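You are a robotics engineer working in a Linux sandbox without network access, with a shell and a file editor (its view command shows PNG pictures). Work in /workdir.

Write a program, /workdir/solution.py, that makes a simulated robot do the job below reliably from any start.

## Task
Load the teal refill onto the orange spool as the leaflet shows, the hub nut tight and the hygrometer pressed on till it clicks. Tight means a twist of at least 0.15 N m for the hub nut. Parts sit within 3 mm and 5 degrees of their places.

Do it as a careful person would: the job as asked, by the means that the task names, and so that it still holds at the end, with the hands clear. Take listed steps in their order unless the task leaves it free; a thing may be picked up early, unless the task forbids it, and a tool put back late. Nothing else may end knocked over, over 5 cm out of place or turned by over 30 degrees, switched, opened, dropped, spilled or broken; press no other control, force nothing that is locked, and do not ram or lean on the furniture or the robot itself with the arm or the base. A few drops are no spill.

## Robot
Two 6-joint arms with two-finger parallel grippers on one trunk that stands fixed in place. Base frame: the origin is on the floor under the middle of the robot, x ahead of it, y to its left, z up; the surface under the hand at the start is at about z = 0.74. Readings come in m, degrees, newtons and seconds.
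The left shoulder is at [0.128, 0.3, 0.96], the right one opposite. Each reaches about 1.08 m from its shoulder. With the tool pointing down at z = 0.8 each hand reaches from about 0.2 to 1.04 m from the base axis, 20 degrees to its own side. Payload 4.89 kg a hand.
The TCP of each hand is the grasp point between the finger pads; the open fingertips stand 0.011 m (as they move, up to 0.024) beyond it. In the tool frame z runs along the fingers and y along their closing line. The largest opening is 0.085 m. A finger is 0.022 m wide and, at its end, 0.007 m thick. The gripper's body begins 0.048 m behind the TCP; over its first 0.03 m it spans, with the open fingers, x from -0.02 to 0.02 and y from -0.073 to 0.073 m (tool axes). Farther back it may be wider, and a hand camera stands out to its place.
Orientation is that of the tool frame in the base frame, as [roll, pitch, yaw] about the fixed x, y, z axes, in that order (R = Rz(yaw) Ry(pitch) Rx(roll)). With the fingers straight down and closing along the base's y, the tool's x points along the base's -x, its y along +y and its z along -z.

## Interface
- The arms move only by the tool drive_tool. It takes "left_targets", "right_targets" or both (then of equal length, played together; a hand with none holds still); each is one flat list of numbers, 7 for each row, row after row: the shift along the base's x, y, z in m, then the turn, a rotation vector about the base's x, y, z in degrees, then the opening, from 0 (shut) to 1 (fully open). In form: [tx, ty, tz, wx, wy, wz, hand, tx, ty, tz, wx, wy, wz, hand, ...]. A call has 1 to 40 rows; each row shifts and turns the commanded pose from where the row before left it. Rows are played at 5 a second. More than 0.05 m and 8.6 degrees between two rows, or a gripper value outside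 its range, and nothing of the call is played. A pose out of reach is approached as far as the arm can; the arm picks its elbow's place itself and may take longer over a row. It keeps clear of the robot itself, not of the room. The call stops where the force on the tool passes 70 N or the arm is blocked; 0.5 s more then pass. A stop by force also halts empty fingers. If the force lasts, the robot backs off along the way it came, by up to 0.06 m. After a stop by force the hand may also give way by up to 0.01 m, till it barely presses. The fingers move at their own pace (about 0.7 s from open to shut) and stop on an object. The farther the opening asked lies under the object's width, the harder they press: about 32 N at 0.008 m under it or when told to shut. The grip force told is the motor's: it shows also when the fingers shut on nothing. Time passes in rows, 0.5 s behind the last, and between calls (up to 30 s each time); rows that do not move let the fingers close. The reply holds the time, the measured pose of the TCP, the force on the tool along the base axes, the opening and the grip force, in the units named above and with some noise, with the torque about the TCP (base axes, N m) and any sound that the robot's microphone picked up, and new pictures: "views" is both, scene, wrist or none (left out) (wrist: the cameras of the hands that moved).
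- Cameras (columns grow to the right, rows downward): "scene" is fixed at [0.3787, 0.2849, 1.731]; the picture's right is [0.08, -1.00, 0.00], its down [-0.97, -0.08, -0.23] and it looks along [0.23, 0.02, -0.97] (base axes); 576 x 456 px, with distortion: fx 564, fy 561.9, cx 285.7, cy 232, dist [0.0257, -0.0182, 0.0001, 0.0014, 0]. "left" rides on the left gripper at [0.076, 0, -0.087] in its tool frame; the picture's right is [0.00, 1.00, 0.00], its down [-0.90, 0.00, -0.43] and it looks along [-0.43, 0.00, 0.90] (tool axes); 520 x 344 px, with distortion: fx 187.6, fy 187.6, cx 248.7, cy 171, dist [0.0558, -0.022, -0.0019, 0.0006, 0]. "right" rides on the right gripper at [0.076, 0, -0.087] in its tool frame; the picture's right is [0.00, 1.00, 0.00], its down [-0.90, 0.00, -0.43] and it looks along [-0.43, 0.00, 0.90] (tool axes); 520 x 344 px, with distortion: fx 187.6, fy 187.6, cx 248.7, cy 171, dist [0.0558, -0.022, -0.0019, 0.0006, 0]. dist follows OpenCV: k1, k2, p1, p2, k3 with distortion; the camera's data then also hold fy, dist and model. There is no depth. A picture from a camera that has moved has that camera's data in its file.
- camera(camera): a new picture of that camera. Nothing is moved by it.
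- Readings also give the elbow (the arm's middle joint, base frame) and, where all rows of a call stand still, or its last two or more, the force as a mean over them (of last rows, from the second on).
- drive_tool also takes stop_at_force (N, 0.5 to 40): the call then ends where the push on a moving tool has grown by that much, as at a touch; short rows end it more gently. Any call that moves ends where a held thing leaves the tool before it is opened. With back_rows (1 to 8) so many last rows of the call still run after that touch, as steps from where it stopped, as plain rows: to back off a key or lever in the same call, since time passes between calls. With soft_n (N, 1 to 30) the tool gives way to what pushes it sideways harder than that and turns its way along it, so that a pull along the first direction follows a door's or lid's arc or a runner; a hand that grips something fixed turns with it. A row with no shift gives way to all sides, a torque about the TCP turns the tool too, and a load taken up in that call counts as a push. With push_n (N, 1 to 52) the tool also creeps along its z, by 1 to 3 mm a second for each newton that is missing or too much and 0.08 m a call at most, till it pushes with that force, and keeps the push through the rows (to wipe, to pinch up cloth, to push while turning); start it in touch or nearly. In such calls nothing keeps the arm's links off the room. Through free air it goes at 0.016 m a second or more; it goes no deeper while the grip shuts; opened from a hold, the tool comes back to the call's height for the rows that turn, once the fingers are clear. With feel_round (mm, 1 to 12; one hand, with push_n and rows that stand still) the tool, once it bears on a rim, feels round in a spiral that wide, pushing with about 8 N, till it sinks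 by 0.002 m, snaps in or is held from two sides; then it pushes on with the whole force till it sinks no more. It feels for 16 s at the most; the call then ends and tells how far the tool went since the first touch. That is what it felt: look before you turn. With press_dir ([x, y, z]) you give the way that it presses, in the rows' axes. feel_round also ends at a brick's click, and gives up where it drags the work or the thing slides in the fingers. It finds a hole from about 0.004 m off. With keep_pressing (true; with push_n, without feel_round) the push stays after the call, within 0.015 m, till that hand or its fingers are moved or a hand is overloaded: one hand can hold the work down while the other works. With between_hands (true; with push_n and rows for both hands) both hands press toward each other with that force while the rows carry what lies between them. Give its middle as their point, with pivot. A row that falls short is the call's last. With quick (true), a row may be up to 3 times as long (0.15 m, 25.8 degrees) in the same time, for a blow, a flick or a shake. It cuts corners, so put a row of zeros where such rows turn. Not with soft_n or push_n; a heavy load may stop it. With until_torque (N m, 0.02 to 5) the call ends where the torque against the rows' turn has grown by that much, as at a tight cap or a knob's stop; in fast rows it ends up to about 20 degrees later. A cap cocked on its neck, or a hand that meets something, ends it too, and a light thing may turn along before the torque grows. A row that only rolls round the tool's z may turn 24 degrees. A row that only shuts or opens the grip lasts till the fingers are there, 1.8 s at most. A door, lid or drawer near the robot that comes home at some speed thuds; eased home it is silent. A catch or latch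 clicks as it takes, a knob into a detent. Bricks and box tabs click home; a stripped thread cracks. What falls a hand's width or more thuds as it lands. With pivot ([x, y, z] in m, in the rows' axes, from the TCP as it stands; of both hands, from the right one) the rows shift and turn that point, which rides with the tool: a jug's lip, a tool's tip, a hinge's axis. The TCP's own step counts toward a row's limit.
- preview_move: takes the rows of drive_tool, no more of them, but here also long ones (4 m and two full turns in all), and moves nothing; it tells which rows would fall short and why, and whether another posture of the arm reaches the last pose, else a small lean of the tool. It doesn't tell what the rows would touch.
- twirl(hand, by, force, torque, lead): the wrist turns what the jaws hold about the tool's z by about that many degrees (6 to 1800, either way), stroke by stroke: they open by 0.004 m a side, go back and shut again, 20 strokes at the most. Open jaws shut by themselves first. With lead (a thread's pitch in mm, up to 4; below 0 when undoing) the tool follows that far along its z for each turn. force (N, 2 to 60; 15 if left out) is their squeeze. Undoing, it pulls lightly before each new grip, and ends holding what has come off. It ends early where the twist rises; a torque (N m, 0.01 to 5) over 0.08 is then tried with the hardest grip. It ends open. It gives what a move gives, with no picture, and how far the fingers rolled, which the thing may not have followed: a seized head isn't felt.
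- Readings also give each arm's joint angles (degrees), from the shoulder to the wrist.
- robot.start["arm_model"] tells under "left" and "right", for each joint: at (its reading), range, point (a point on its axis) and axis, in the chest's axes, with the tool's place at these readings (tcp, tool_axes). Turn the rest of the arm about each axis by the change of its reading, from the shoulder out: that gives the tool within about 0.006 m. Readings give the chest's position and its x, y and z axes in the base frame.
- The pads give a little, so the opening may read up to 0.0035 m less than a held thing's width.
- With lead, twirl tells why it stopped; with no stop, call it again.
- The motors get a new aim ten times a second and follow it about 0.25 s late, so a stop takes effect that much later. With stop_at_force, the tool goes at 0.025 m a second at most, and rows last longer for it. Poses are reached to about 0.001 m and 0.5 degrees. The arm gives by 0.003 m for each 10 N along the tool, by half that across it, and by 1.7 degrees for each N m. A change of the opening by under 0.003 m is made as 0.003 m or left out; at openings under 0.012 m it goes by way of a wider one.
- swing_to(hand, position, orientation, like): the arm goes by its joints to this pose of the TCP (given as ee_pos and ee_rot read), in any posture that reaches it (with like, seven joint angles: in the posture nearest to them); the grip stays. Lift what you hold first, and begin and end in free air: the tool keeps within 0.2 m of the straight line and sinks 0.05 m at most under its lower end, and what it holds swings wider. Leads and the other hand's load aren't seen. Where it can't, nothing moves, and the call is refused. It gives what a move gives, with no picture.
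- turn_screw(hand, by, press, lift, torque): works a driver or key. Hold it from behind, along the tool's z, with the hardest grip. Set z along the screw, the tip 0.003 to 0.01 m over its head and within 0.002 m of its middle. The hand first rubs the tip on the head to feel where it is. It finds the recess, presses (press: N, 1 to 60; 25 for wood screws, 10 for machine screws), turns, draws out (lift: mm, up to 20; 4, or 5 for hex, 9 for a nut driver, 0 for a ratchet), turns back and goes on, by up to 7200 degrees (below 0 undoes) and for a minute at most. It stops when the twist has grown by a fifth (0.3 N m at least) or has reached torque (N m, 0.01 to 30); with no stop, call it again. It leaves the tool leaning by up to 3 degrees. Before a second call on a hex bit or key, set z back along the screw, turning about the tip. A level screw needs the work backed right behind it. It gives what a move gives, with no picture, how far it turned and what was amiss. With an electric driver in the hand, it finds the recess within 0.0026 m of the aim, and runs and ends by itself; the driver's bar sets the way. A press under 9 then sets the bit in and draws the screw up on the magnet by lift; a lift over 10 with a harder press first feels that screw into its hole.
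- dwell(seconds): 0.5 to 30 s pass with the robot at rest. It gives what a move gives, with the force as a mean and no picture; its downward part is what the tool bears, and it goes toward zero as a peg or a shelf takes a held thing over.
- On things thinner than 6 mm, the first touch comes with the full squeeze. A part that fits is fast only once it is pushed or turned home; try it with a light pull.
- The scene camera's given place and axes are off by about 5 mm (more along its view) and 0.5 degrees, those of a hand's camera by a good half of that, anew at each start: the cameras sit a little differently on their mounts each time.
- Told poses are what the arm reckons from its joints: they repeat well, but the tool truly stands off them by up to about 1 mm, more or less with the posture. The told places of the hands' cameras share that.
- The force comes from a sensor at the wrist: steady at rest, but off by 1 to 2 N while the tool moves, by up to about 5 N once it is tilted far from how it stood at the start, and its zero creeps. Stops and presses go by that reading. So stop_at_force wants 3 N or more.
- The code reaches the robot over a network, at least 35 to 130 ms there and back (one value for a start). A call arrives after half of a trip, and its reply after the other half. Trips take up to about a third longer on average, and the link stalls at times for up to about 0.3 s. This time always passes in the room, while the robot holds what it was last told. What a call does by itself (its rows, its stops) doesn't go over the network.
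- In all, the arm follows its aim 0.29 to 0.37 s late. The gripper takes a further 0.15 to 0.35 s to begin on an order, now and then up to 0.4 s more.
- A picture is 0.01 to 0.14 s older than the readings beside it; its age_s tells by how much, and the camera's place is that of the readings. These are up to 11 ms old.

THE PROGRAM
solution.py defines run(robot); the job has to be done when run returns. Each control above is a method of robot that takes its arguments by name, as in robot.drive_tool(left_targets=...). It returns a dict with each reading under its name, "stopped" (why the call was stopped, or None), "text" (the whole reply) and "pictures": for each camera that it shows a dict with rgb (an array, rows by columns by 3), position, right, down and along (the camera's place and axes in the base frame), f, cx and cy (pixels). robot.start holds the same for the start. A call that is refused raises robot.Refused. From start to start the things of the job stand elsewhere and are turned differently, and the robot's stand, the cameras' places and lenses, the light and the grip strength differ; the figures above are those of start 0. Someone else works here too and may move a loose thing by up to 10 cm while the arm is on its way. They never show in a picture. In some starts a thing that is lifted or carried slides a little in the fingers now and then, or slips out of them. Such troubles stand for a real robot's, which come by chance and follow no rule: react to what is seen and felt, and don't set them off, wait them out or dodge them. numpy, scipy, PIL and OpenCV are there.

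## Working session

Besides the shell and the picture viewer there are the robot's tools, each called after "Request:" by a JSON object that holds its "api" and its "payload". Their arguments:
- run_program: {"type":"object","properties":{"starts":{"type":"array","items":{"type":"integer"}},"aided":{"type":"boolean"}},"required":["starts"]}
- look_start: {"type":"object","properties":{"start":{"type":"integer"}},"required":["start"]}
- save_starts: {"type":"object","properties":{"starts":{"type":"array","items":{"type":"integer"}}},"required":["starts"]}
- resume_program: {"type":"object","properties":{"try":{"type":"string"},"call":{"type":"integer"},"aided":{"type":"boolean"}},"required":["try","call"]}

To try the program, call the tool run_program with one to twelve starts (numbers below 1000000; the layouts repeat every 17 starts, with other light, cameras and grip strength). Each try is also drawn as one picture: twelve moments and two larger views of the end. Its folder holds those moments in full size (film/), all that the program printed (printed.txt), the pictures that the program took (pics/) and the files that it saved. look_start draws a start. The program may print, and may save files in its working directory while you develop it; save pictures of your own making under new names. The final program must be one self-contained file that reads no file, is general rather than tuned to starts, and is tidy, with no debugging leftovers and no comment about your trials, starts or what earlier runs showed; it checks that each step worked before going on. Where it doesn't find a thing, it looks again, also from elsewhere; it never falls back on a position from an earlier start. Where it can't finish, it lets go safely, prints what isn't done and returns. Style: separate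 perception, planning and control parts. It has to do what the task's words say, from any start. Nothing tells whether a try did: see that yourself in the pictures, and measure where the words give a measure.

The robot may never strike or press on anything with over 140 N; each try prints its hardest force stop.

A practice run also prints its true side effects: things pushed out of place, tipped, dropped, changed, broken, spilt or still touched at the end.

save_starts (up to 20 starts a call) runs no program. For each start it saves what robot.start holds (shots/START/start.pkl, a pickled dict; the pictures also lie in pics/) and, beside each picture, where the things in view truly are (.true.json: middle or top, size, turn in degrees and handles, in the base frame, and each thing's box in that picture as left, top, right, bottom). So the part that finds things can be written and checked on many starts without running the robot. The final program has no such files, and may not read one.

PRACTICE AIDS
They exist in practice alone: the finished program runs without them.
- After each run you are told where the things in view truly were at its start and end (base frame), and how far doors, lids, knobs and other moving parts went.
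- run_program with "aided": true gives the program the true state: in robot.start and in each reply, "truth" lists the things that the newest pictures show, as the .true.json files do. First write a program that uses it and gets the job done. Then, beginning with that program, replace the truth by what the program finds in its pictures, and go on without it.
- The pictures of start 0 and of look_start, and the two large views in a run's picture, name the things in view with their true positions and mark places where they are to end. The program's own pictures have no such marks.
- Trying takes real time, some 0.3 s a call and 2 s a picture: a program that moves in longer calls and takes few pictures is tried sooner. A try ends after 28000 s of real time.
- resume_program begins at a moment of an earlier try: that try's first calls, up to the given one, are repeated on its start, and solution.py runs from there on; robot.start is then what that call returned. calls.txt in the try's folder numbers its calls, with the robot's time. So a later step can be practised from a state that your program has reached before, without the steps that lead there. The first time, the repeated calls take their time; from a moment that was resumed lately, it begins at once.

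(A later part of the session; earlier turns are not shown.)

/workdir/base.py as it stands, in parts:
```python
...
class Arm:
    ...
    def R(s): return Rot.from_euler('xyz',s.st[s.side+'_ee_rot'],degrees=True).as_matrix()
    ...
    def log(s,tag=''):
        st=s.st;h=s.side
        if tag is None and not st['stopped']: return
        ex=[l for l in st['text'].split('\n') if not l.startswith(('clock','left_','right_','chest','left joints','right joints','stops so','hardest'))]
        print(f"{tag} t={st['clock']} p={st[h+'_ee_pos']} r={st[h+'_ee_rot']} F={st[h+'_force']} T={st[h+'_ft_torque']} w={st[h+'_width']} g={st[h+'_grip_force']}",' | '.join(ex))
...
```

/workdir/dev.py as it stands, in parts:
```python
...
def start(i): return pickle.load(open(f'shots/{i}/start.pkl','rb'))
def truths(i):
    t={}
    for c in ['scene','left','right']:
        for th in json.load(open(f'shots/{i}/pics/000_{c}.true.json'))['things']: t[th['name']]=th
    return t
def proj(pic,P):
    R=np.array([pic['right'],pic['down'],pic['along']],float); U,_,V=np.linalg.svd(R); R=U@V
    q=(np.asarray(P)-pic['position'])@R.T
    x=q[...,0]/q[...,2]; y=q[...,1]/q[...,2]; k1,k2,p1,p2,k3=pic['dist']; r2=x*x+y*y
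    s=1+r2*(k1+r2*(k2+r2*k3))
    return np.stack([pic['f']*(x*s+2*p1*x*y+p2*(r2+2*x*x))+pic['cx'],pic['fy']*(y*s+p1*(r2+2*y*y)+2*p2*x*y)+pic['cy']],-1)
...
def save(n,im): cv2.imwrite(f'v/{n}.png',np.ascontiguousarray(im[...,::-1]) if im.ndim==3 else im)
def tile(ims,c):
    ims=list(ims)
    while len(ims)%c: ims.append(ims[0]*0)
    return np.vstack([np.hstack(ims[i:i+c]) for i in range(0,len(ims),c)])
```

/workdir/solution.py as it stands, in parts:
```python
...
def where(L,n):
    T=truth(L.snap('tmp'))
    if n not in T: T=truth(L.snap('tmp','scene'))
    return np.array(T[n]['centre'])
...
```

View /workdir/v/a.png

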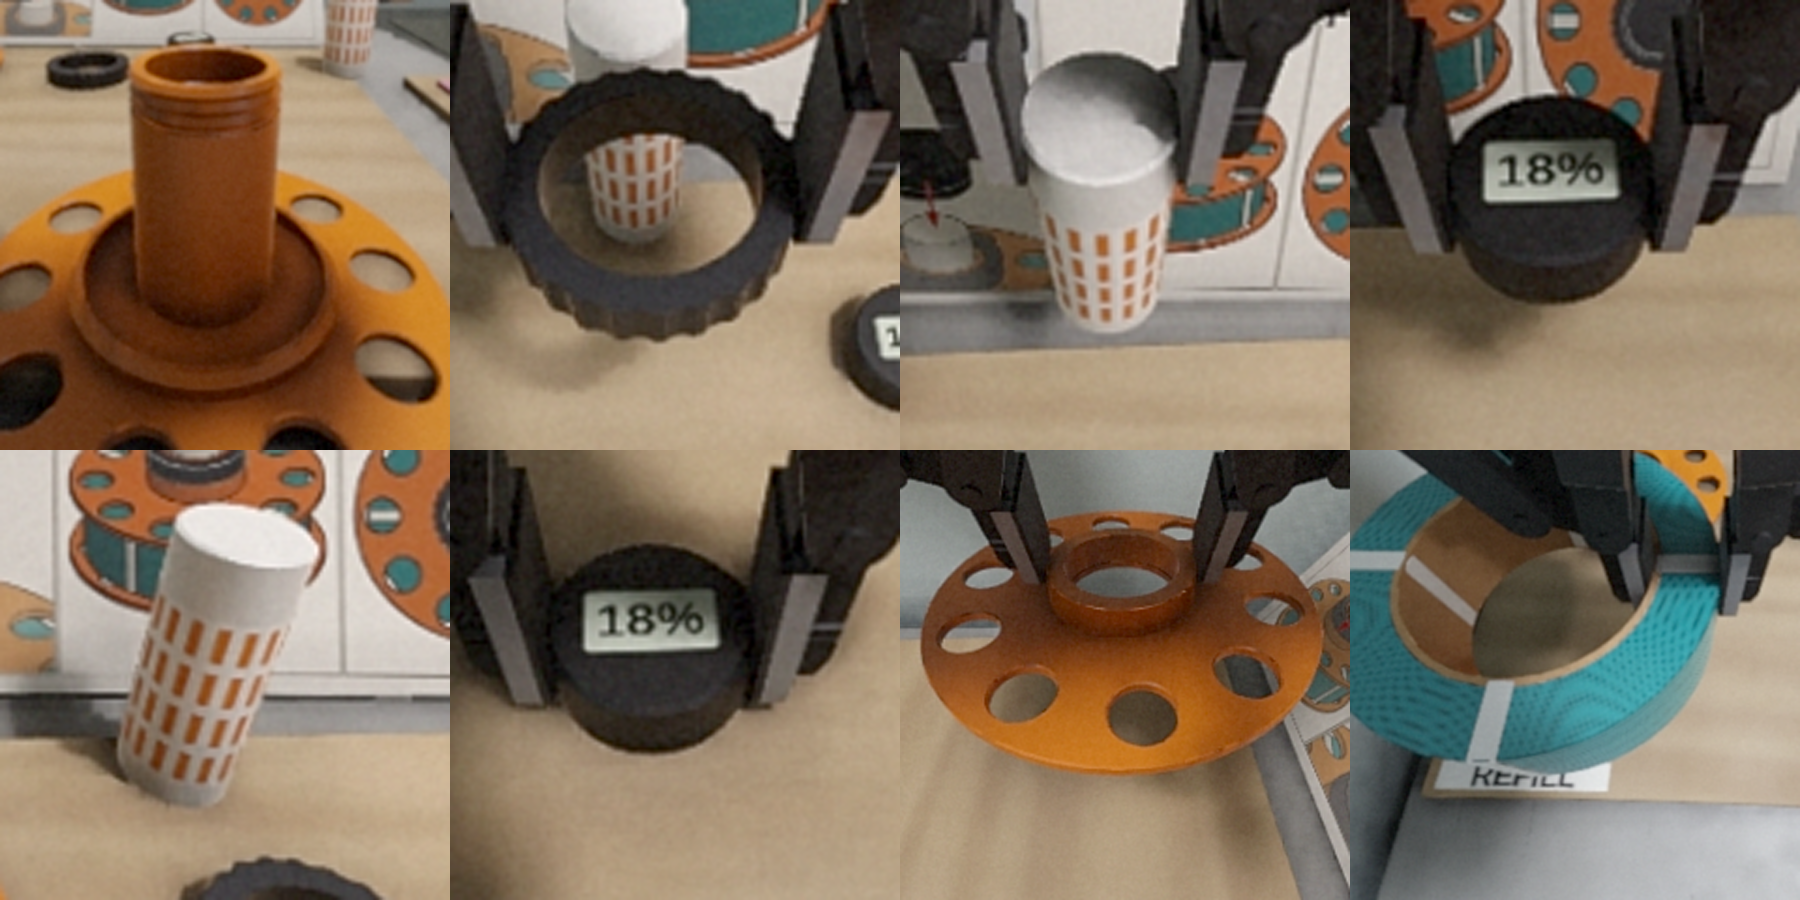

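```bash
cd /workdir; cat > t1.py <<'EOF'
from dev import *
import glob
from scipy.spatial.transform import Rotation as Rot
A=[];B=[]
for f in glob.glob('runs/*/*.pkl'):
    r=pickle.load(open(f,'rb'))
    if 'st' in r and 'left' in r['pictures']:
        d=r['st'];p=r['pictures']['left'];R=Rot.from_euler('xyz',d['left_ee_rot'],degrees=True).as_matrix()
        A.append(R.T@(p['position']-d['left_ee_pos'])); B.append(R.T@p['along'])
print(len(A),np.median(A,0),np.std(A,0),np.median(B,0),np.std(B,0))
def ring(c,r,z): a=np.linspace(0,6.28,60); return np.stack([c[0]+r*np.cos(a),c[1]+r*np.sin(a),0*a+z],1)
for cam in ['scene','right']:
  for i in range(0,17,2):
    p=start(i)['pictures'][cam];T=truths(i); out=[]
    def s(P):
        uv=np.round(proj(p,P)).astype(int); ok=(uv[:,0]>=0)&(uv[:,1]>=0)&(uv[:,0]<p['rgb'].shape[1])&(uv[:,1]<p['rgb'].shape[0])
        if ok.sum()<5: return '      -        '
        c=np.median(p['rgb'][uv[ok,1],uv[ok,0]],0); l=np.log(c+8); return '%3d %5.2f %5.2f'%(c.max(),l[0]-l[1],l[1]-l[2])
    l=np.array(T['lower spool half']['centre']);u=np.array(T['upper spool half']['centre'])
    print(cam[0],i,'or',s(ring(l,.045,.753)),'| teal',s(ring(T['filament refill']['centre'],.052,.789)),'| board',s(ring((l+u)/2,.02,.749)),'| table',s(ring([l[0]-.16,l[1]],.02,.74)),'| nut',s(ring(T['hub nut']['centre'],.024,.761)),'| pod',s(ring(T['desiccant pod']['centre'],.006,T['desiccant pod']['foot_top_z'][1])))
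EOF
python3 t1.py
```

```text
86 [ 0.07649811 -0.00015111 -0.08743345] [0.00035878 0.00028209 0.00018606] [-4.30350201e-01 -4.60592434e-04  9.02663330e-01] [0.00059144 0.00078418 0.00027853]
s 0 or 200  0.43  0.68 | teal 150 -0.91 -0.04 | board 178  0.14  0.25 | table 187 -0.01  0.00 | nut  78  0.16  0.19 | pod 197  0.06  0.19
s 2 or 141  0.33  0.17 | teal 109 -0.20 -0.05 | board 125  0.13  0.20 | table 146 -0.03 -0.04 | nut  94  0.14  0.18 | pod 131  0.03  0.03
s 4 or 204  0.51  0.72 | teal 147 -1.03 -0.07 | board 164  0.16  0.19 | table 174  0.01 -0.03 | nut 120  0.16  0.16 | pod 226  0.01 -0.01
s 6 or 185  0.50  0.52 | teal 130 -1.03 -0.03 | board 162  0.16  0.25 | table 159  0.01  0.01 | nut  42  0.11  0.09 | pod 212  0.01  0.02
s 8 or 177  0.45  0.51 | teal 138 -1.10 -0.11 | board 154  0.10  0.16 | table 178 -0.04 -0.07 | nut  38  0.00 -0.09 | pod 216  0.05  0.03
s 10 or 210  0.48  0.55 | teal 148 -0.57  0.04 | board 193  0.23  0.31 | table 196  0.08  0.07 | nut 154  0.16  0.24 | pod  74  0.11  0.19
s 12 or 170  0.59  1.31 | teal 119 -1.16 -0.03 | board 149  0.15  0.28 | table 124 -0.02  0.02 | nut  32  0.03 -0.01 | pod 201 -0.01  0.00
s 14 or 191  0.47  0.62 | teal 110 -0.07  0.05 | board 167  0.15  0.32 | table 167  0.02  0.07 | nut  97  0.14  0.23 | pod 218  0.01  0.05
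s 16 or 175  0.56  0.53 | teal 211 -0.29 -0.13 | board 148  0.19  0.21 | table 156  0.02 -0.04 | nut  45  0.11  0.08 | pod 202  0.03 -0.01
r 0 or 173  0.53  1.12 | teal 128 -1.37 -0.08 | board 158  0.11  0.25 | table 165 -0.04 -0.01 | nut  17  0.17  0.23 | pod 203  0.07  0.09
r 2 or 158  0.62  1.02 | teal 111 -1.36 -0.09 | board 133  0.13  0.24 | table       -         | nut  40  0.13  0.09 | pod 196 -0.02  0.00
r 4 or 231  0.63  1.14 | teal 164 -1.07 -0.05 | board 191  0.19  0.26 | table       -         | nut  46  0.08  0.01 | pod 255  0.02  0.00
r 6 or 179  0.63  1.20 | teal 132 -1.18 -0.04 | board 158  0.18  0.30 | table 148  0.00  0.02 | nut  76  0.15  0.19 | pod 222  0.00  0.01
r 8 or 172  0.58  1.17 | teal 138 -1.23 -0.08 | board 156  0.11  0.24 | table 164 -0.04 -0.02 | nut 106  0.13  0.20 | pod 140 -0.01 -0.01
r 10 or 243  0.66  1.30 | teal 174 -1.03  0.02 | board 225  0.23  0.33 | table 209  0.09  0.07 | nut  35  0.18  0.06 | pod 255  0.00  0.00
r 12 or 185  0.58  1.10 | teal 137 -0.50 -0.01 | board 173  0.14  0.26 | table 149 -0.02 -0.00 | nut  11 -0.05  0.00 | pod 164  0.09 -0.01
r 14 or 184  0.56  1.13 | teal 149 -1.12 -0.00 | board 177  0.14  0.29 | table       -         | nut  53  0.11  0.15 | pod  24  0.03  0.03
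r 16 or 150  0.62  0.93 | teal 122 -1.24 -0.19 | board 137  0.16  0.14 | table 155 -0.02 -0.12 | nut  27  0.12 -0.09 | pod  45 -0.03 -0.12
```

```bash
mkdir -p /workdir/src; cd /workdir; cat > src/a_geometry.py <<'EOF'
"""Load the filament refill onto the two-part spool, as its leaflet shows.

Order of work: refill onto the lower half, upper half on top, hub nut screwed
tight, desiccant pod into the hub, hygrometer clicked onto the pod.

The file has five parts: geometry and part models, perception, planning,
control, and the job itself. Units are metres, degrees, newtons and seconds.
"""
import itertools
from dataclasses import dataclass, field

import cv2
import numpy as np
from scipy import ndimage
from scipy.spatial.transform import Rotation

# =============================================================================
# Geometry and part models
# =============================================================================

X, Y, Z = np.eye(3)
TOOL_DOWN = np.diag([-1.0, 1.0, -1.0])
TABLE_Z = 0.74
BOARD_SIZE = np.array([0.30, 0.41])
BOARD_THICKNESS = 0.009
MAX_OPENING = 0.085
FINGER_WIDTH = 0.022


def unit(v):
    v = np.asarray(v, float)
    return v / np.maximum(np.linalg.norm(v, axis=-1, keepdims=True), 1e-12)


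def turn(vector):
    """Rotation matrix of a rotation vector in degrees."""
    return Rotation.from_rotvec(np.asarray(vector, float), degrees=True).as_matrix()


def turn_vector(matrix):
    return Rotation.from_matrix(matrix).as_rotvec(degrees=True)


def angle_between(a, b):
    return float(np.degrees(np.arctan2(np.linalg.norm(np.cross(a, b)), np.dot(a, b))))


def swing(a, b):
    """Rotation vector of the shortest turn that takes direction a to b."""
    axis = np.cross(a, b)
    if np.linalg.norm(axis) < 1e-9:
        axis = np.cross(a, X if abs(a[0]) < 0.9 else Y)
    return unit(axis) * angle_between(a, b)


def wrap(angle, period=360.0):
    return (angle + period / 2) % period - period / 2


def heading(angle):
    """Level unit vectors at these angles from the x axis."""
    a = np.radians(angle)
    return np.stack([np.cos(a), np.sin(a), np.zeros_like(a)], -1)


@dataclass
class Pose:
    p: np.ndarray
    R: np.ndarray = field(default_factory=lambda: np.eye(3))

    def __matmul__(self, other):
        return Pose(self.p + self.R @ other.p, self.R @ other.R)

    def inverse(self):
        return Pose(-self.R.T @ self.p, self.R.T)

    def apply(self, points):
        return np.asarray(points) @ self.R.T + self.p

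    def shifted(self, shift):
        return Pose(self.p + shift, self.R)

    def turned(self, vector, about=None):
        about = self.p if about is None else about
        R = turn(vector)
        return Pose(about + R @ (self.p - about), R @ self.R)

    @property
    def axis(self):
        return self.R[:, 2]

    @property
    def tilt(self):
        return angle_between(self.axis, Z)

    @property
    def yaw(self):
        x = turn(swing(self.axis, Z)) @ self.R[:, 0]
        return float(np.degrees(np.arctan2(x[1], x[0])))


def upright(position, yaw=0.0):
    return Pose(np.array(position, float), turn(Z * yaw))


AIR, ORANGE, TEAL, CARD, BLACK, WHITE, DISPLAY, WOOD = range(8)

HOLE_COUNT = 10
HOLE_CIRCLE = 0.0555
HOLE_RADIUS = 0.0092
DISPLAY_BOX = (-0.0125, 0.0125, -0.004, 0.010)


@dataclass(frozen=True)
class Tube:
    """A piece of a round part: radii and heights in the part's own frame."""
    inner: float
    outer: float
    low: float
    high: float
    material: int
    holes: bool = False
    display: bool = False


@dataclass(frozen=True)
class Part:
    """A round part; its frame lies in the middle of its foot, z along its axis."""
    name: str
    tubes: tuple
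    grip_width: float
    seat: float

    @property
    def radius(self):
        return max(t.outer for t in self.tubes)

    @property
    def height(self):
        return max(t.high for t in self.tubes)

    def centre(self, pose):
        return pose.apply([0.0, 0.0, self.height / 2])


LOWER = Part("lower spool half", (
    Tube(0.0, 0.0700, 0.0, 0.004, ORANGE, holes=True),
    Tube(0.034, 0.038, 0.004, 0.009, ORANGE),
    Tube(0.0165, 0.020, 0.004, 0.071, ORANGE)), grip_width=0.040, seat=0.0)
REFILL = Part("filament refill", (
    Tube(0.041, 0.062, 0.0, 0.040, TEAL),
    Tube(0.039, 0.041, 0.0, 0.040, CARD)), grip_width=0.0232, seat=0.004)
UPPER = Part("upper spool half", (
    Tube(0.034, 0.038, 0.0, 0.005, ORANGE),
    Tube(0.021, 0.0700, 0.005, 0.009, ORANGE, holes=True),
    Tube(0.021, 0.027, 0.009, 0.021, ORANGE)), grip_width=0.054, seat=0.039)
NUT = Part("hub nut", (
    Tube(0.0205, 0.027, 0.0, 0.012, BLACK),), grip_width=0.0553, seat=0.060)
POD = Part("desiccant pod", (
    Tube(0.0, 0.0135, 0.0, 0.002, WHITE),
    Tube(0.0, 0.0152, 0.002, 0.084, WHITE)), grip_width=0.0304, seat=0.004)
HYGROMETER = Part("hygrometer", (
    Tube(0.0, 0.0195, 0.0, 0.014, BLACK),
    Tube(0.0, 0.018, 0.014, 0.016, BLACK, display=True)), grip_width=0.0389, seat=0.082)
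PARTS = (LOWER, REFILL, UPPER, NUT, POD, HYGROMETER)

CAMERA_MOUNT = Pose(np.array([0.0764, 0.0, -0.0873]), turn(Y * -25.49) @ turn(Z * 90.0))


def fingertip_reach(width):
    """How far the fingertips stand beyond the TCP at this opening."""
    return float(np.sqrt(0.05715 ** 2 - (width / 2 - 0.005) ** 2) - 0.0322)


def gripper_blocks(width):
    """The gripper as convex blocks, each given by its corners in the tool frame."""
    def block(half_x, outline):
        return np.array([(x, y, z) for x in (-half_x, half_x) for y, z in outline])

    face, tip = width / 2, fingertip_reach(width)
    finger = [(face, tip), (face + 0.007, tip), (face + 0.015, tip - 0.038), (face, tip - 0.038)]
    knuckle = [(face, tip - 0.036), (face + 0.016, tip - 0.036), (face + 0.031, tip - 0.047),
               (face + 0.031, tip - 0.056), (face, tip - 0.052)]
    linkage = [(face + 0.001, tip - 0.041), (face + 0.031, tip - 0.050), (0.068, -0.088),
               (0.030, -0.100), (0.004, -0.086)]
    blocks = [block(0.038, [(-0.044, -0.066), (0.044, -0.066), (0.044, -0.150), (-0.044, -0.150)])]
    for side in (1, -1):
        for half_x, outline in ((0.011, finger), (0.014, knuckle), (0.020, linkage)):
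            blocks.append(block(half_x, [(side * y, z) for y, z in outline]))
    return blocks


EOF
cat > src/b_view.py <<'EOF'
# =============================================================================
# Perception: pictures
# =============================================================================

def ramp(value, low, high):
    return np.clip((value - low) / (high - low), 0.0, 1.0)


def likeness(material, rgb):
    """How well white-balanced colours (board brightness about 150) suit a material, 0 to 1."""
    log = np.log(np.maximum(rgb, 0.0) + 8.0)
    red, yellow = log[..., 0] - log[..., 1], log[..., 1] - log[..., 2]
    bright = rgb.max(-1)
    if material == ORANGE:
        return ramp(red, 0.24, 0.42)
    if material == TEAL:
        return ramp(-red, 0.12, 0.40)
    if material == CARD:
        return ramp(red, -0.15, 0.10)
    if material == BLACK:
        warm = np.maximum(log[..., 0] - log[..., 2], 0.0)
        return ramp(-bright * (1 + 2 * warm), -120.0, -65.0)
    if material == DISPLAY:
        return ramp(bright, 45.0, 80.0) * ramp(-red, -0.14, -0.06)
    if material == WOOD:
        return (ramp(red, 0.04, 0.10) * ramp(-red, -0.36, -0.26) * ramp(yellow, 0.10, 0.18)
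                * ramp(bright, 25.0, 45.0))
    return ramp(bright, 40.0, 80.0) * ramp(-np.abs(red + yellow), -0.34, -0.18)


class View:
    """One picture with its camera. A hand camera's view also knows the tool and its fingers."""

    def __init__(self, picture, mount_error=None, finger_width=None):
        axes = np.array([picture["right"], picture["down"], picture["along"]], float).T
        self.told = Pose(np.array(picture["position"], float), Rotation.from_matrix(axes).as_matrix())
        self.correct(np.zeros(6) if mount_error is None else mount_error)
        self.focal = np.array([picture["f"], picture.get("fy", picture["f"])], float)
        self.middle = np.array([picture["cx"], picture["cy"]], float)
        self.distortion = np.array(picture.get("dist", np.zeros(5)), float)
        self.rgb = self._balanced(np.asarray(picture["rgb"], np.float32)[..., :3])
        self.covered = np.zeros(self.rgb.shape[:2], np.float32)
        self.tool = None
        if finger_width is not None:
            self.tool = self.told @ CAMERA_MOUNT.inverse()
            self._cover_gripper(finger_width, 2 if mount_error is not None else 6)

    def correct(self, mount_error):
        self.camera = self.told @ Pose(mount_error[:3], turn(mount_error[3:]))

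    @staticmethod
    def _balanced(rgb):
        sample = cv2.blur(rgb, (5, 5))[::4, ::4].reshape(-1, 3)
        sample = sample[sample.min(1) > 40]
        log = np.log(sample + 8.0)
        grey = sample[log.max(1) - log.min(1) < 0.2]
        if len(grey) < 200:
            return rgb
        cast = np.median(grey / grey.mean(1, keepdims=True), 0)
        level = np.clip(185.0 / np.percentile(sample.max(1), 90), 0.7, 1.5)
        return (rgb * (level / cast)).astype(np.float32)

    def _cover_gripper(self, width, margin):
        blend = np.linspace(0, 1, 6)[:, None, None, None]
        for corners in gripper_blocks(width):
            points = (corners[:, None] * blend + corners[None] * (1 - blend)).reshape(-1, 3)
            pixels = self.project(self.tool.apply(points))
            pixels = pixels[np.isfinite(pixels).all(1)]
            if len(pixels) > 2:
                cv2.fillConvexPoly(self.covered, cv2.convexHull(np.round(pixels).astype(np.int32)), 1.0)
        self.covered = cv2.dilate(self.covered, np.ones((2 * margin + 1,) * 2, np.uint8))

    def project(self, points):
        """Pixels of base-frame points; NaN for points far outside the field of view."""
        local = (np.asarray(points) - self.camera.p) @ self.camera.R
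        depth = np.where(local[..., 2] > 0.005, local[..., 2], np.nan)
        x, y = local[..., 0] / depth, local[..., 1] / depth
        k1, k2, p1, p2, k3 = self.distortion
        r2 = x * x + y * y
        r2 = np.where(r2 < 3.2, r2, np.nan)
        radial = 1 + r2 * (k1 + r2 * (k2 + r2 * k3))
        bent = np.stack([x * radial + 2 * p1 * x * y + p2 * (r2 + 2 * x * x),
                         y * radial + p1 * (r2 + 2 * y * y) + 2 * p2 * x * y], -1)
        return bent * self.focal + self.middle

    def pixel_size(self, point):
        return float(np.linalg.norm(point - self.camera.p) / self.focal[0])

    @staticmethod
    def _lookup(image, pixels, outside):
        grid = np.nan_to_num(pixels, nan=-9.0).astype(np.float32)
        return cv2.remap(image, grid[..., 0], grid[..., 1], cv2.INTER_LINEAR,
                         borderMode=cv2.BORDER_CONSTANT, borderValue=outside)

    def colour_at(self, pixels):
        """Colours at a two-dimensional array of pixels."""
        return self._lookup(self.rgb, pixels, (0.0, 0.0, 0.0))

    def shows(self, pixels):
        """Whether pixels lie in the picture and clear of the gripper."""
        return self._lookup(self.covered, pixels, 1.0) < 0.01


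EOF
cat > src/c_fit.py <<'EOF'
# =============================================================================
# Perception: fitting part models to the edges in a picture
# =============================================================================

def _in_hole(points):
    radius = np.hypot(points[:, 0], points[:, 1])
    angle = np.radians(wrap(np.degrees(np.arctan2(points[:, 1], points[:, 0])), 360 / HOLE_COUNT))
    return radius ** 2 + HOLE_CIRCLE ** 2 - 2 * radius * HOLE_CIRCLE * np.cos(angle) < HOLE_RADIUS ** 2


def _hit_tube(tube, origin, rays):
    """Distance at which each ray meets a tube (inf where it misses), and the material there."""
    with np.errstate(divide="ignore", invalid="ignore"):
        planes = (np.array([[tube.low], [tube.high]]) - origin[2]) / rays[:, 2]
        a = rays[:, 0] ** 2 + rays[:, 1] ** 2
        b = (rays[:, :2] @ origin[:2]) / a
        base = b * b - (origin[:2] @ origin[:2]) / a
        outer, inner = np.sqrt(base + tube.outer ** 2 / a), np.sqrt(base + tube.inner ** 2 / a)
        enter, leave = np.maximum(planes.min(0), -b - outer), np.minimum(planes.max(0), -b + outer)
        enter = np.where(np.abs(enter + b) < inner, inner - b, enter)
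        hit = (enter < leave) & (enter > 0)
    first = origin + rays * np.where(hit, enter, 0.0)[:, None]
    if tube.holes:
        hit &= ~(_in_hole(first) & _in_hole(origin + rays * np.where(hit, leave, 0.0)[:, None]))
    material = np.full(len(rays), tube.material)
    if tube.display:
        x0, x1, y0, y1 = DISPLAY_BOX
        material[(first[:, 2] > tube.high - 1e-6) & (x0 < first[:, 0]) & (first[:, 0] < x1)
                 & (y0 < first[:, 1]) & (first[:, 1] < y1)] = DISPLAY
    return np.where(hit, enter, np.inf), material


def cast_rays(origin, rays, bodies):
    """First hits of unit rays among (part, pose) bodies: distance, material and body number."""
    distance = np.full(len(rays), np.inf)
    material, owner = np.full(len(rays), AIR), np.full(len(rays), -1)
    for number, (part, pose) in enumerate(bodies):
        local_origin, local_rays = (origin - pose.p) @ pose.R, rays @ pose.R
        for tube in part.tubes:
            found, stuff = _hit_tube(tube, local_origin, local_rays)
            nearer = found < distance
            distance[nearer], material[nearer], owner[nearer] = found[nearer], stuff[nearer], number
    return distance, material, owner


def _outline(part, eye, spacing):
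    """Points and tangents, in the part's frame, of all lines that may show as an edge."""
    pieces = []

    def circle(centre, radius, height):
        angles = np.linspace(0, 360, max(10, int(2 * np.pi * radius / spacing)), endpoint=False)
        pieces.append((centre + radius * heading(angles) + Z * height, heading(angles + 90)))

    def line(a, b):
        count = max(2, int(np.linalg.norm(b - a) / spacing))
        share = (np.arange(count)[:, None] + 0.5) / count
        pieces.append((a + share * (b - a), np.tile(unit(b - a), (count, 1))))

    for tube in part.tubes:
        for height in (tube.low, tube.high):
            circle(np.zeros(3), tube.outer, height)
            if tube.inner > 0:
                circle(np.zeros(3), tube.inner, height)
            for centre in HOLE_CIRCLE * heading(np.arange(HOLE_COUNT) * 360 / HOLE_COUNT) if tube.holes else ():
                circle(centre, HOLE_RADIUS, height)
        away = np.hypot(eye[0], eye[1])
        if away > tube.outer and tube.high - tube.low > 2 * spacing:
            for side in (1, -1):
                angle = np.arctan2(eye[1], eye[0]) + side * np.arccos(tube.outer / away)
                foot = tube.outer * heading(np.degrees(angle))
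                line(foot + Z * tube.low, foot + Z * tube.high)
        if tube.display:
            x0, x1, y0, y1 = DISPLAY_BOX
            corners = np.array([(x0, y0), (x1, y0), (x1, y1), (x0, y1), (x0, y0)])
            for a, b in zip(corners, corners[1:]):
                line(np.append(a, tube.high), np.append(b, tube.high))
    return np.concatenate([p for p, _ in pieces]), np.concatenate([t for _, t in pieces])


@dataclass
class Edges:
    """Model edge points that a view should show, with the material on their two sides."""
    points: np.ndarray
    normals: np.ndarray
    inside: np.ndarray
    outside: np.ndarray


def visible_edges(view, part, pose, others):
    eye = view.camera.p
    size = view.pixel_size(part.centre(pose))
    points, tangents = _outline(part, (eye - pose.p) @ pose.R, size * (2.0 if part.radius < 0.04 else 3.0))
    points, tangents = pose.apply(points), tangents @ pose.R.T
    sight = points - eye
    distance = np.linalg.norm(sight, axis=1)
    across = unit(np.cross(sight, tangents)) * (distance / view.focal[0])[:, None]
    rays = np.concatenate([unit(sight + k * across) for k in (-1.8, -0.12, 0.12, 1.8)])
    depth, material, owner = (a.reshape(4, -1) for a in cast_rays(eye, rays, [(part, pose), *others]))
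    on_part = (owner == 0) & (np.abs(depth - distance) < 0.008)
    flip = ~on_part[1]
    keep = ((material[1] != material[2]) & (material[0] == material[1]) & (material[2] == material[3])
            & (on_part[1] | on_part[2]) & (depth[1:3].min(0) > distance - 0.008))
    pixels = view.project(points)
    along = unit(view.project(points + 1e-4 * tangents) - pixels)
    normals = np.stack([along[:, 1], -along[:, 0]], 1)
    outward = view.project(points + np.where(flip[:, None], -across, across)) - pixels
    normals *= np.sign((normals * outward).sum(1))[:, None]
    keep &= np.isfinite(normals).all(1)
    keep &= view.shows(pixels[:, None] + np.array([[-1.5], [1.5]]) * normals[:, None]).all(1)
    inside, outside = np.where(flip, material[2], material[1]), np.where(flip, material[1], material[2])
    return Edges(points[keep], normals[keep], inside[keep], outside[keep])


def measure_edges(view, edges, reach):
    """Offset in pixels from each model edge to the best real edge within reach, and its strength."""
    steps = np.arange(-reach - 2.5, reach + 2.6, 0.5)
    pixels = view.project(edges.points)[:, None] + steps[:, None] * edges.normals[:, None]
    rgb, shown = view.colour_at(pixels), view.shows(pixels)
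    smooth = ndimage.uniform_filter1d(rgb, 3, axis=1)
    near_in, near_out, far_in, far_out = smooth[:, 3:-7], smooth[:, 7:-3], smooth[:, 1:-9], smooth[:, 9:-1]
    change = np.log(np.maximum(near_out, 0) + 15) - np.log(np.maximum(near_in, 0) + 15)
    shade = change.mean(-1)
    contrast = np.sqrt(shade ** 2 + 3 * ((change - shade[..., None]) ** 2).sum(-1))
    suits = np.zeros_like(contrast)
    for inside, outside in set(zip(edges.inside, edges.outside)):
        rows = (edges.inside == inside) & (edges.outside == outside)
        beyond = (1 - (0.45 if inside in (WHITE, BLACK) else 0.85) * likeness(inside, far_out[rows])
                  if outside == AIR else likeness(outside, far_out[rows]))
        if inside == BLACK:
            beyond = beyond * (shade[rows] > 0)
        suits[rows] = likeness(inside, far_in[rows]) * beyond
    offsets = steps[5:-5]
    suits *= shown[:, 3:-7] & shown[:, 7:-3]
    best = np.argmax(contrast / (contrast + 0.6) * suits / (1 + 0.7 * (offsets / reach) ** 2), 1)
    rows = np.arange(len(best))
    window = rgb[rows[:, None], best[:, None] + np.arange(1, 10)]
    step = window[:, -1] - window[:, 0]
    share = ((window - window[:, :1]) * step[:, None]).sum(-1) / ((step ** 2).sum(-1, keepdims=True) + 1e-6)
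    exact = 2.0 - 0.5 * (np.clip(share, 0, 1).sum(1) - 0.5)
    strength = ramp(contrast[rows, best], 0.06, 0.25) * ramp(suits[rows, best], 0.15, 0.55)
    return offsets[best] + exact, strength


def edge_slopes(view, edges):
    """Pixels that each edge moves along its normal per metre of shift along x, y and z."""
    pixels = view.project(edges.points)
    moves = [((view.project(edges.points + 1e-5 * axis) - pixels) * edges.normals).sum(1) for axis in (X, Y, Z)]
    return np.nan_to_num(np.stack(moves, 1) / 1e-5)


@dataclass
class Fit:
    pose: Pose
    quality: float
    count: int


@dataclass
class Belief:
    """Expected pose, with the spread of shifts and turns along the given axes."""
    pose: Pose
    shift: tuple
    turn: tuple
    axes: np.ndarray = field(default_factory=lambda: np.eye(3))

    def equations(self, part, pose):
        error = np.concatenate([(part.centre(self.pose) - part.centre(pose)) @ self.axes,
                                turn_vector(self.pose.R @ pose.R.T) @ self.axes])
        spread = np.array([*self.shift, *self.turn], float)
        return np.kron(np.eye(2), self.axes.T) / spread[:, None], error / spread


def resting(pose, height_spread=0.0003):
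    return Belief(pose, (0.05, 0.05, height_spread), (0.1, 0.1, 60.0))


def loose(pose):
    return Belief(pose, (0.05, 0.05, 0.008), (12.0, 12.0, 12.0 if pose.tilt > 45 else 60.0))


EDGE_NOISE = 0.9
MOUNT_SPREAD = np.array([0.004, 0.004, 0.004, 0.4, 0.4, 0.4])


def fit_part(views, part, belief, others=(), reaches=(6, 4, 3, 2, 1.5), start=None, mount_error=None):
    """Fit a part's pose to its edges. A mount_error array, if given, is refined in place with it."""
    pose = belief.pose if start is None else start
    unknowns = 6 if mount_error is None else 12
    quality, count = 0.0, 0
    for reach in reaches:
        centre = part.centre(pose)
        slopes, offsets, strengths = [], [], []
        for view in views:
            edges = visible_edges(view, part, pose, others)
            if len(edges.points) == 0:
                continue
            offset, strength = measure_edges(view, edges, reach)
            slope = edge_slopes(view, edges)
            columns = [slope, np.radians(np.cross(edges.points - centre, slope))]
            if mount_error is not None:
                columns += [-slope @ view.camera.R,
                            -np.radians(np.cross(edges.points - view.camera.p, slope)) @ view.camera.R]
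            slopes.append(np.hstack(columns))
            offsets.append(offset)
            strengths.append(strength)
        count = sum(map(len, offsets))
        if count < 12:
            return Fit(pose, 0.0, count)
        slope, offset, strength = map(np.concatenate, (slopes, offsets, strengths))
        prior, wanted = np.zeros((unknowns, unknowns)), np.zeros(unknowns)
        prior[:6, :6], wanted[:6] = belief.equations(part, pose)
        if mount_error is not None:
            prior[6:, 6:], wanted[6:] = np.diag(1 / MOUNT_SPREAD), -mount_error / MOUNT_SPREAD
        change = np.zeros(unknowns)
        for scale in np.geomspace(reach, max(0.45, reach / 3), 5):
            weight = strength / (1 + ((offset - slope @ change) / scale) ** 2) ** 2 / max(EDGE_NOISE, scale) ** 2
            change = np.linalg.solve((slope.T * weight) @ slope + prior.T @ prior,
                                     (slope.T * weight) @ offset + prior.T @ wanted)
        pose = pose.turned(change[3:6], centre).shifted(change[:3])
        if mount_error is not None:
            mount_error += change[6:]
            for view in views:
                view.correct(mount_error)
        quality = float(np.mean(strength * np.exp(-((offset - slope @ change) / 0.9) ** 2)))
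    return Fit(pose, quality, count)


EOF
cat > build.sh <<'EOF'
#!/bin/bash
cd /workdir; cat src/*.py > lib.py
if [ "$1" = final ]; then grep -v '#DEV' lib.py > solution.py; elif [ -n "$1" ]; then cat lib.py $1 > solution.py; else cp lib.py solution.py; fi
EOF
chmod +x build.sh; ./build.sh
cat > vis.py <<'EOF'
from lib import *
from dev import *
def load(run,n): return pickle.load(open(f'runs/{run}/{n}.pkl','rb'))
def tpose(part,t):
    return upright([t['centre'][0],t['centre'][1],t['centre'][2]-part.height/2],t['yaw'])
def tr(r): return {t['name']:t for t in r['truth']}
def draw(view,part,pose,others=(),size=420,cover=True):
    e=visible_edges(view,part,pose,others); px=view.project(e.points)
    c=view.project(part.centre(pose)); rad=max(part.radius,part.height/2)*1.45/view.pixel_size(part.centre(pose))
    k=size/(2*rad); M=np.array([[-k,0,size/2+k*c[0]],[0,-k,size/2+k*c[1]]])
    im=np.clip(view.rgb/255,0,1)**0.7*255
    if cover: im[...,2]+=view.covered*40
    im=cv2.warpAffine(np.clip(im,0,255).astype(np.uint8),M,(size,size),flags=cv2.INTER_CUBIC)
    if len(px):
        off,st=measure_edges(view,e,2)
        for p,o,s in zip(px,off,st):
            q=M@np.append(p,1); cv2.circle(im,(int(round(q[0])),int(round(q[1]))),1,(0,255,0) if abs(o)<0.7 and s>0.5 else (255,0,0),-1)
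    return im
EOF
cat > t2.py <<'EOF'
from vis import *
import time
rs=[load('003_start15',f'cal{k}') for k in range(9)]
m=np.zeros(6)
vs=[View(r['pictures']['left'],m,0.085) for r in rs]
P=tpose(LOWER,tr(rs[0])[LOWER.name])
best=max((fit_part(vs[:1],LOWER,resting(upright(P.p,y),0.003)) for y in (0,9,18,27)),key=lambda f:f.quality)
print(best.pose.p,best.pose.yaw,best.quality,P.p,P.yaw)
t=time.time()
f=fit_part(vs,LOWER,resting(upright(P.p,best.pose.yaw),0.01),reaches=(8,6,4,3,2,1.5,1.5),mount_error=m)
print(f.pose.p,f.pose.yaw,f.quality,m,time.time()-t)
for v in vs:
    g=fit_part([v],LOWER,loose(f.pose),reaches=(2,1.5,1.5)); print(np.round((g.pose.p-f.pose.p)*1000,2),round(g.pose.tilt,2),round(g.quality,2),g.count)
ims=[draw(vs[k],LOWER,f.pose) for k in (0,1,6,8)]
for o in ['1','0.65','0.27','0']:
    r=load('003_start15','open'+o); v=View(r['pictures']['left'],m,r['st']['left_width'])
    im=np.clip(v.rgb/255,0,1)**0.5*255; e=cv2.Canny((v.covered*255).astype(np.uint8),50,100)>0; im[e]=(255,0,0)
    ims.append(cv2.resize(im.astype(np.uint8)[::-1,::-1][:300,120:420],(420,420)))
save('a',tile(ims,4))
EOF
python3 t2.py
```

```text
[0.53371032 0.26799428 0.74959538] -14.337653010370778 0.7724992580551875 [0.532  0.269  0.7485] -86.0
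[0.53290341 0.26844265 0.74952017] -14.041499212583293 0.7388849230362606 [ 8.20815529e-04  6.58581884e-05 -4.00505752e-04  2.09744022e-01
 -7.65143262e-02 -2.60235313e-01] 1.0299451351165771
[-0.06 -0.08  0.07] 0.51 0.78 349
[-0.05 -0.19 -0.2 ] 0.26 0.76 354
[-0.38  0.1  -0.47] 0.35 0.68 357
[-0.36 -0.04 -0.13] 0.71 0.79 313
[ 0.12 -0.16  0.12] 0.23 0.84 357
[-0.03  0.02 -0.1 ] 0.44 0.72 360
[-0.27  0.14 -0.42] 1.47 0.66 354
[ 0.11  0.1  -0.23] 0.06 0.8 367
[-0.09 -0.01  0.14] 0.32 0.72 362
```

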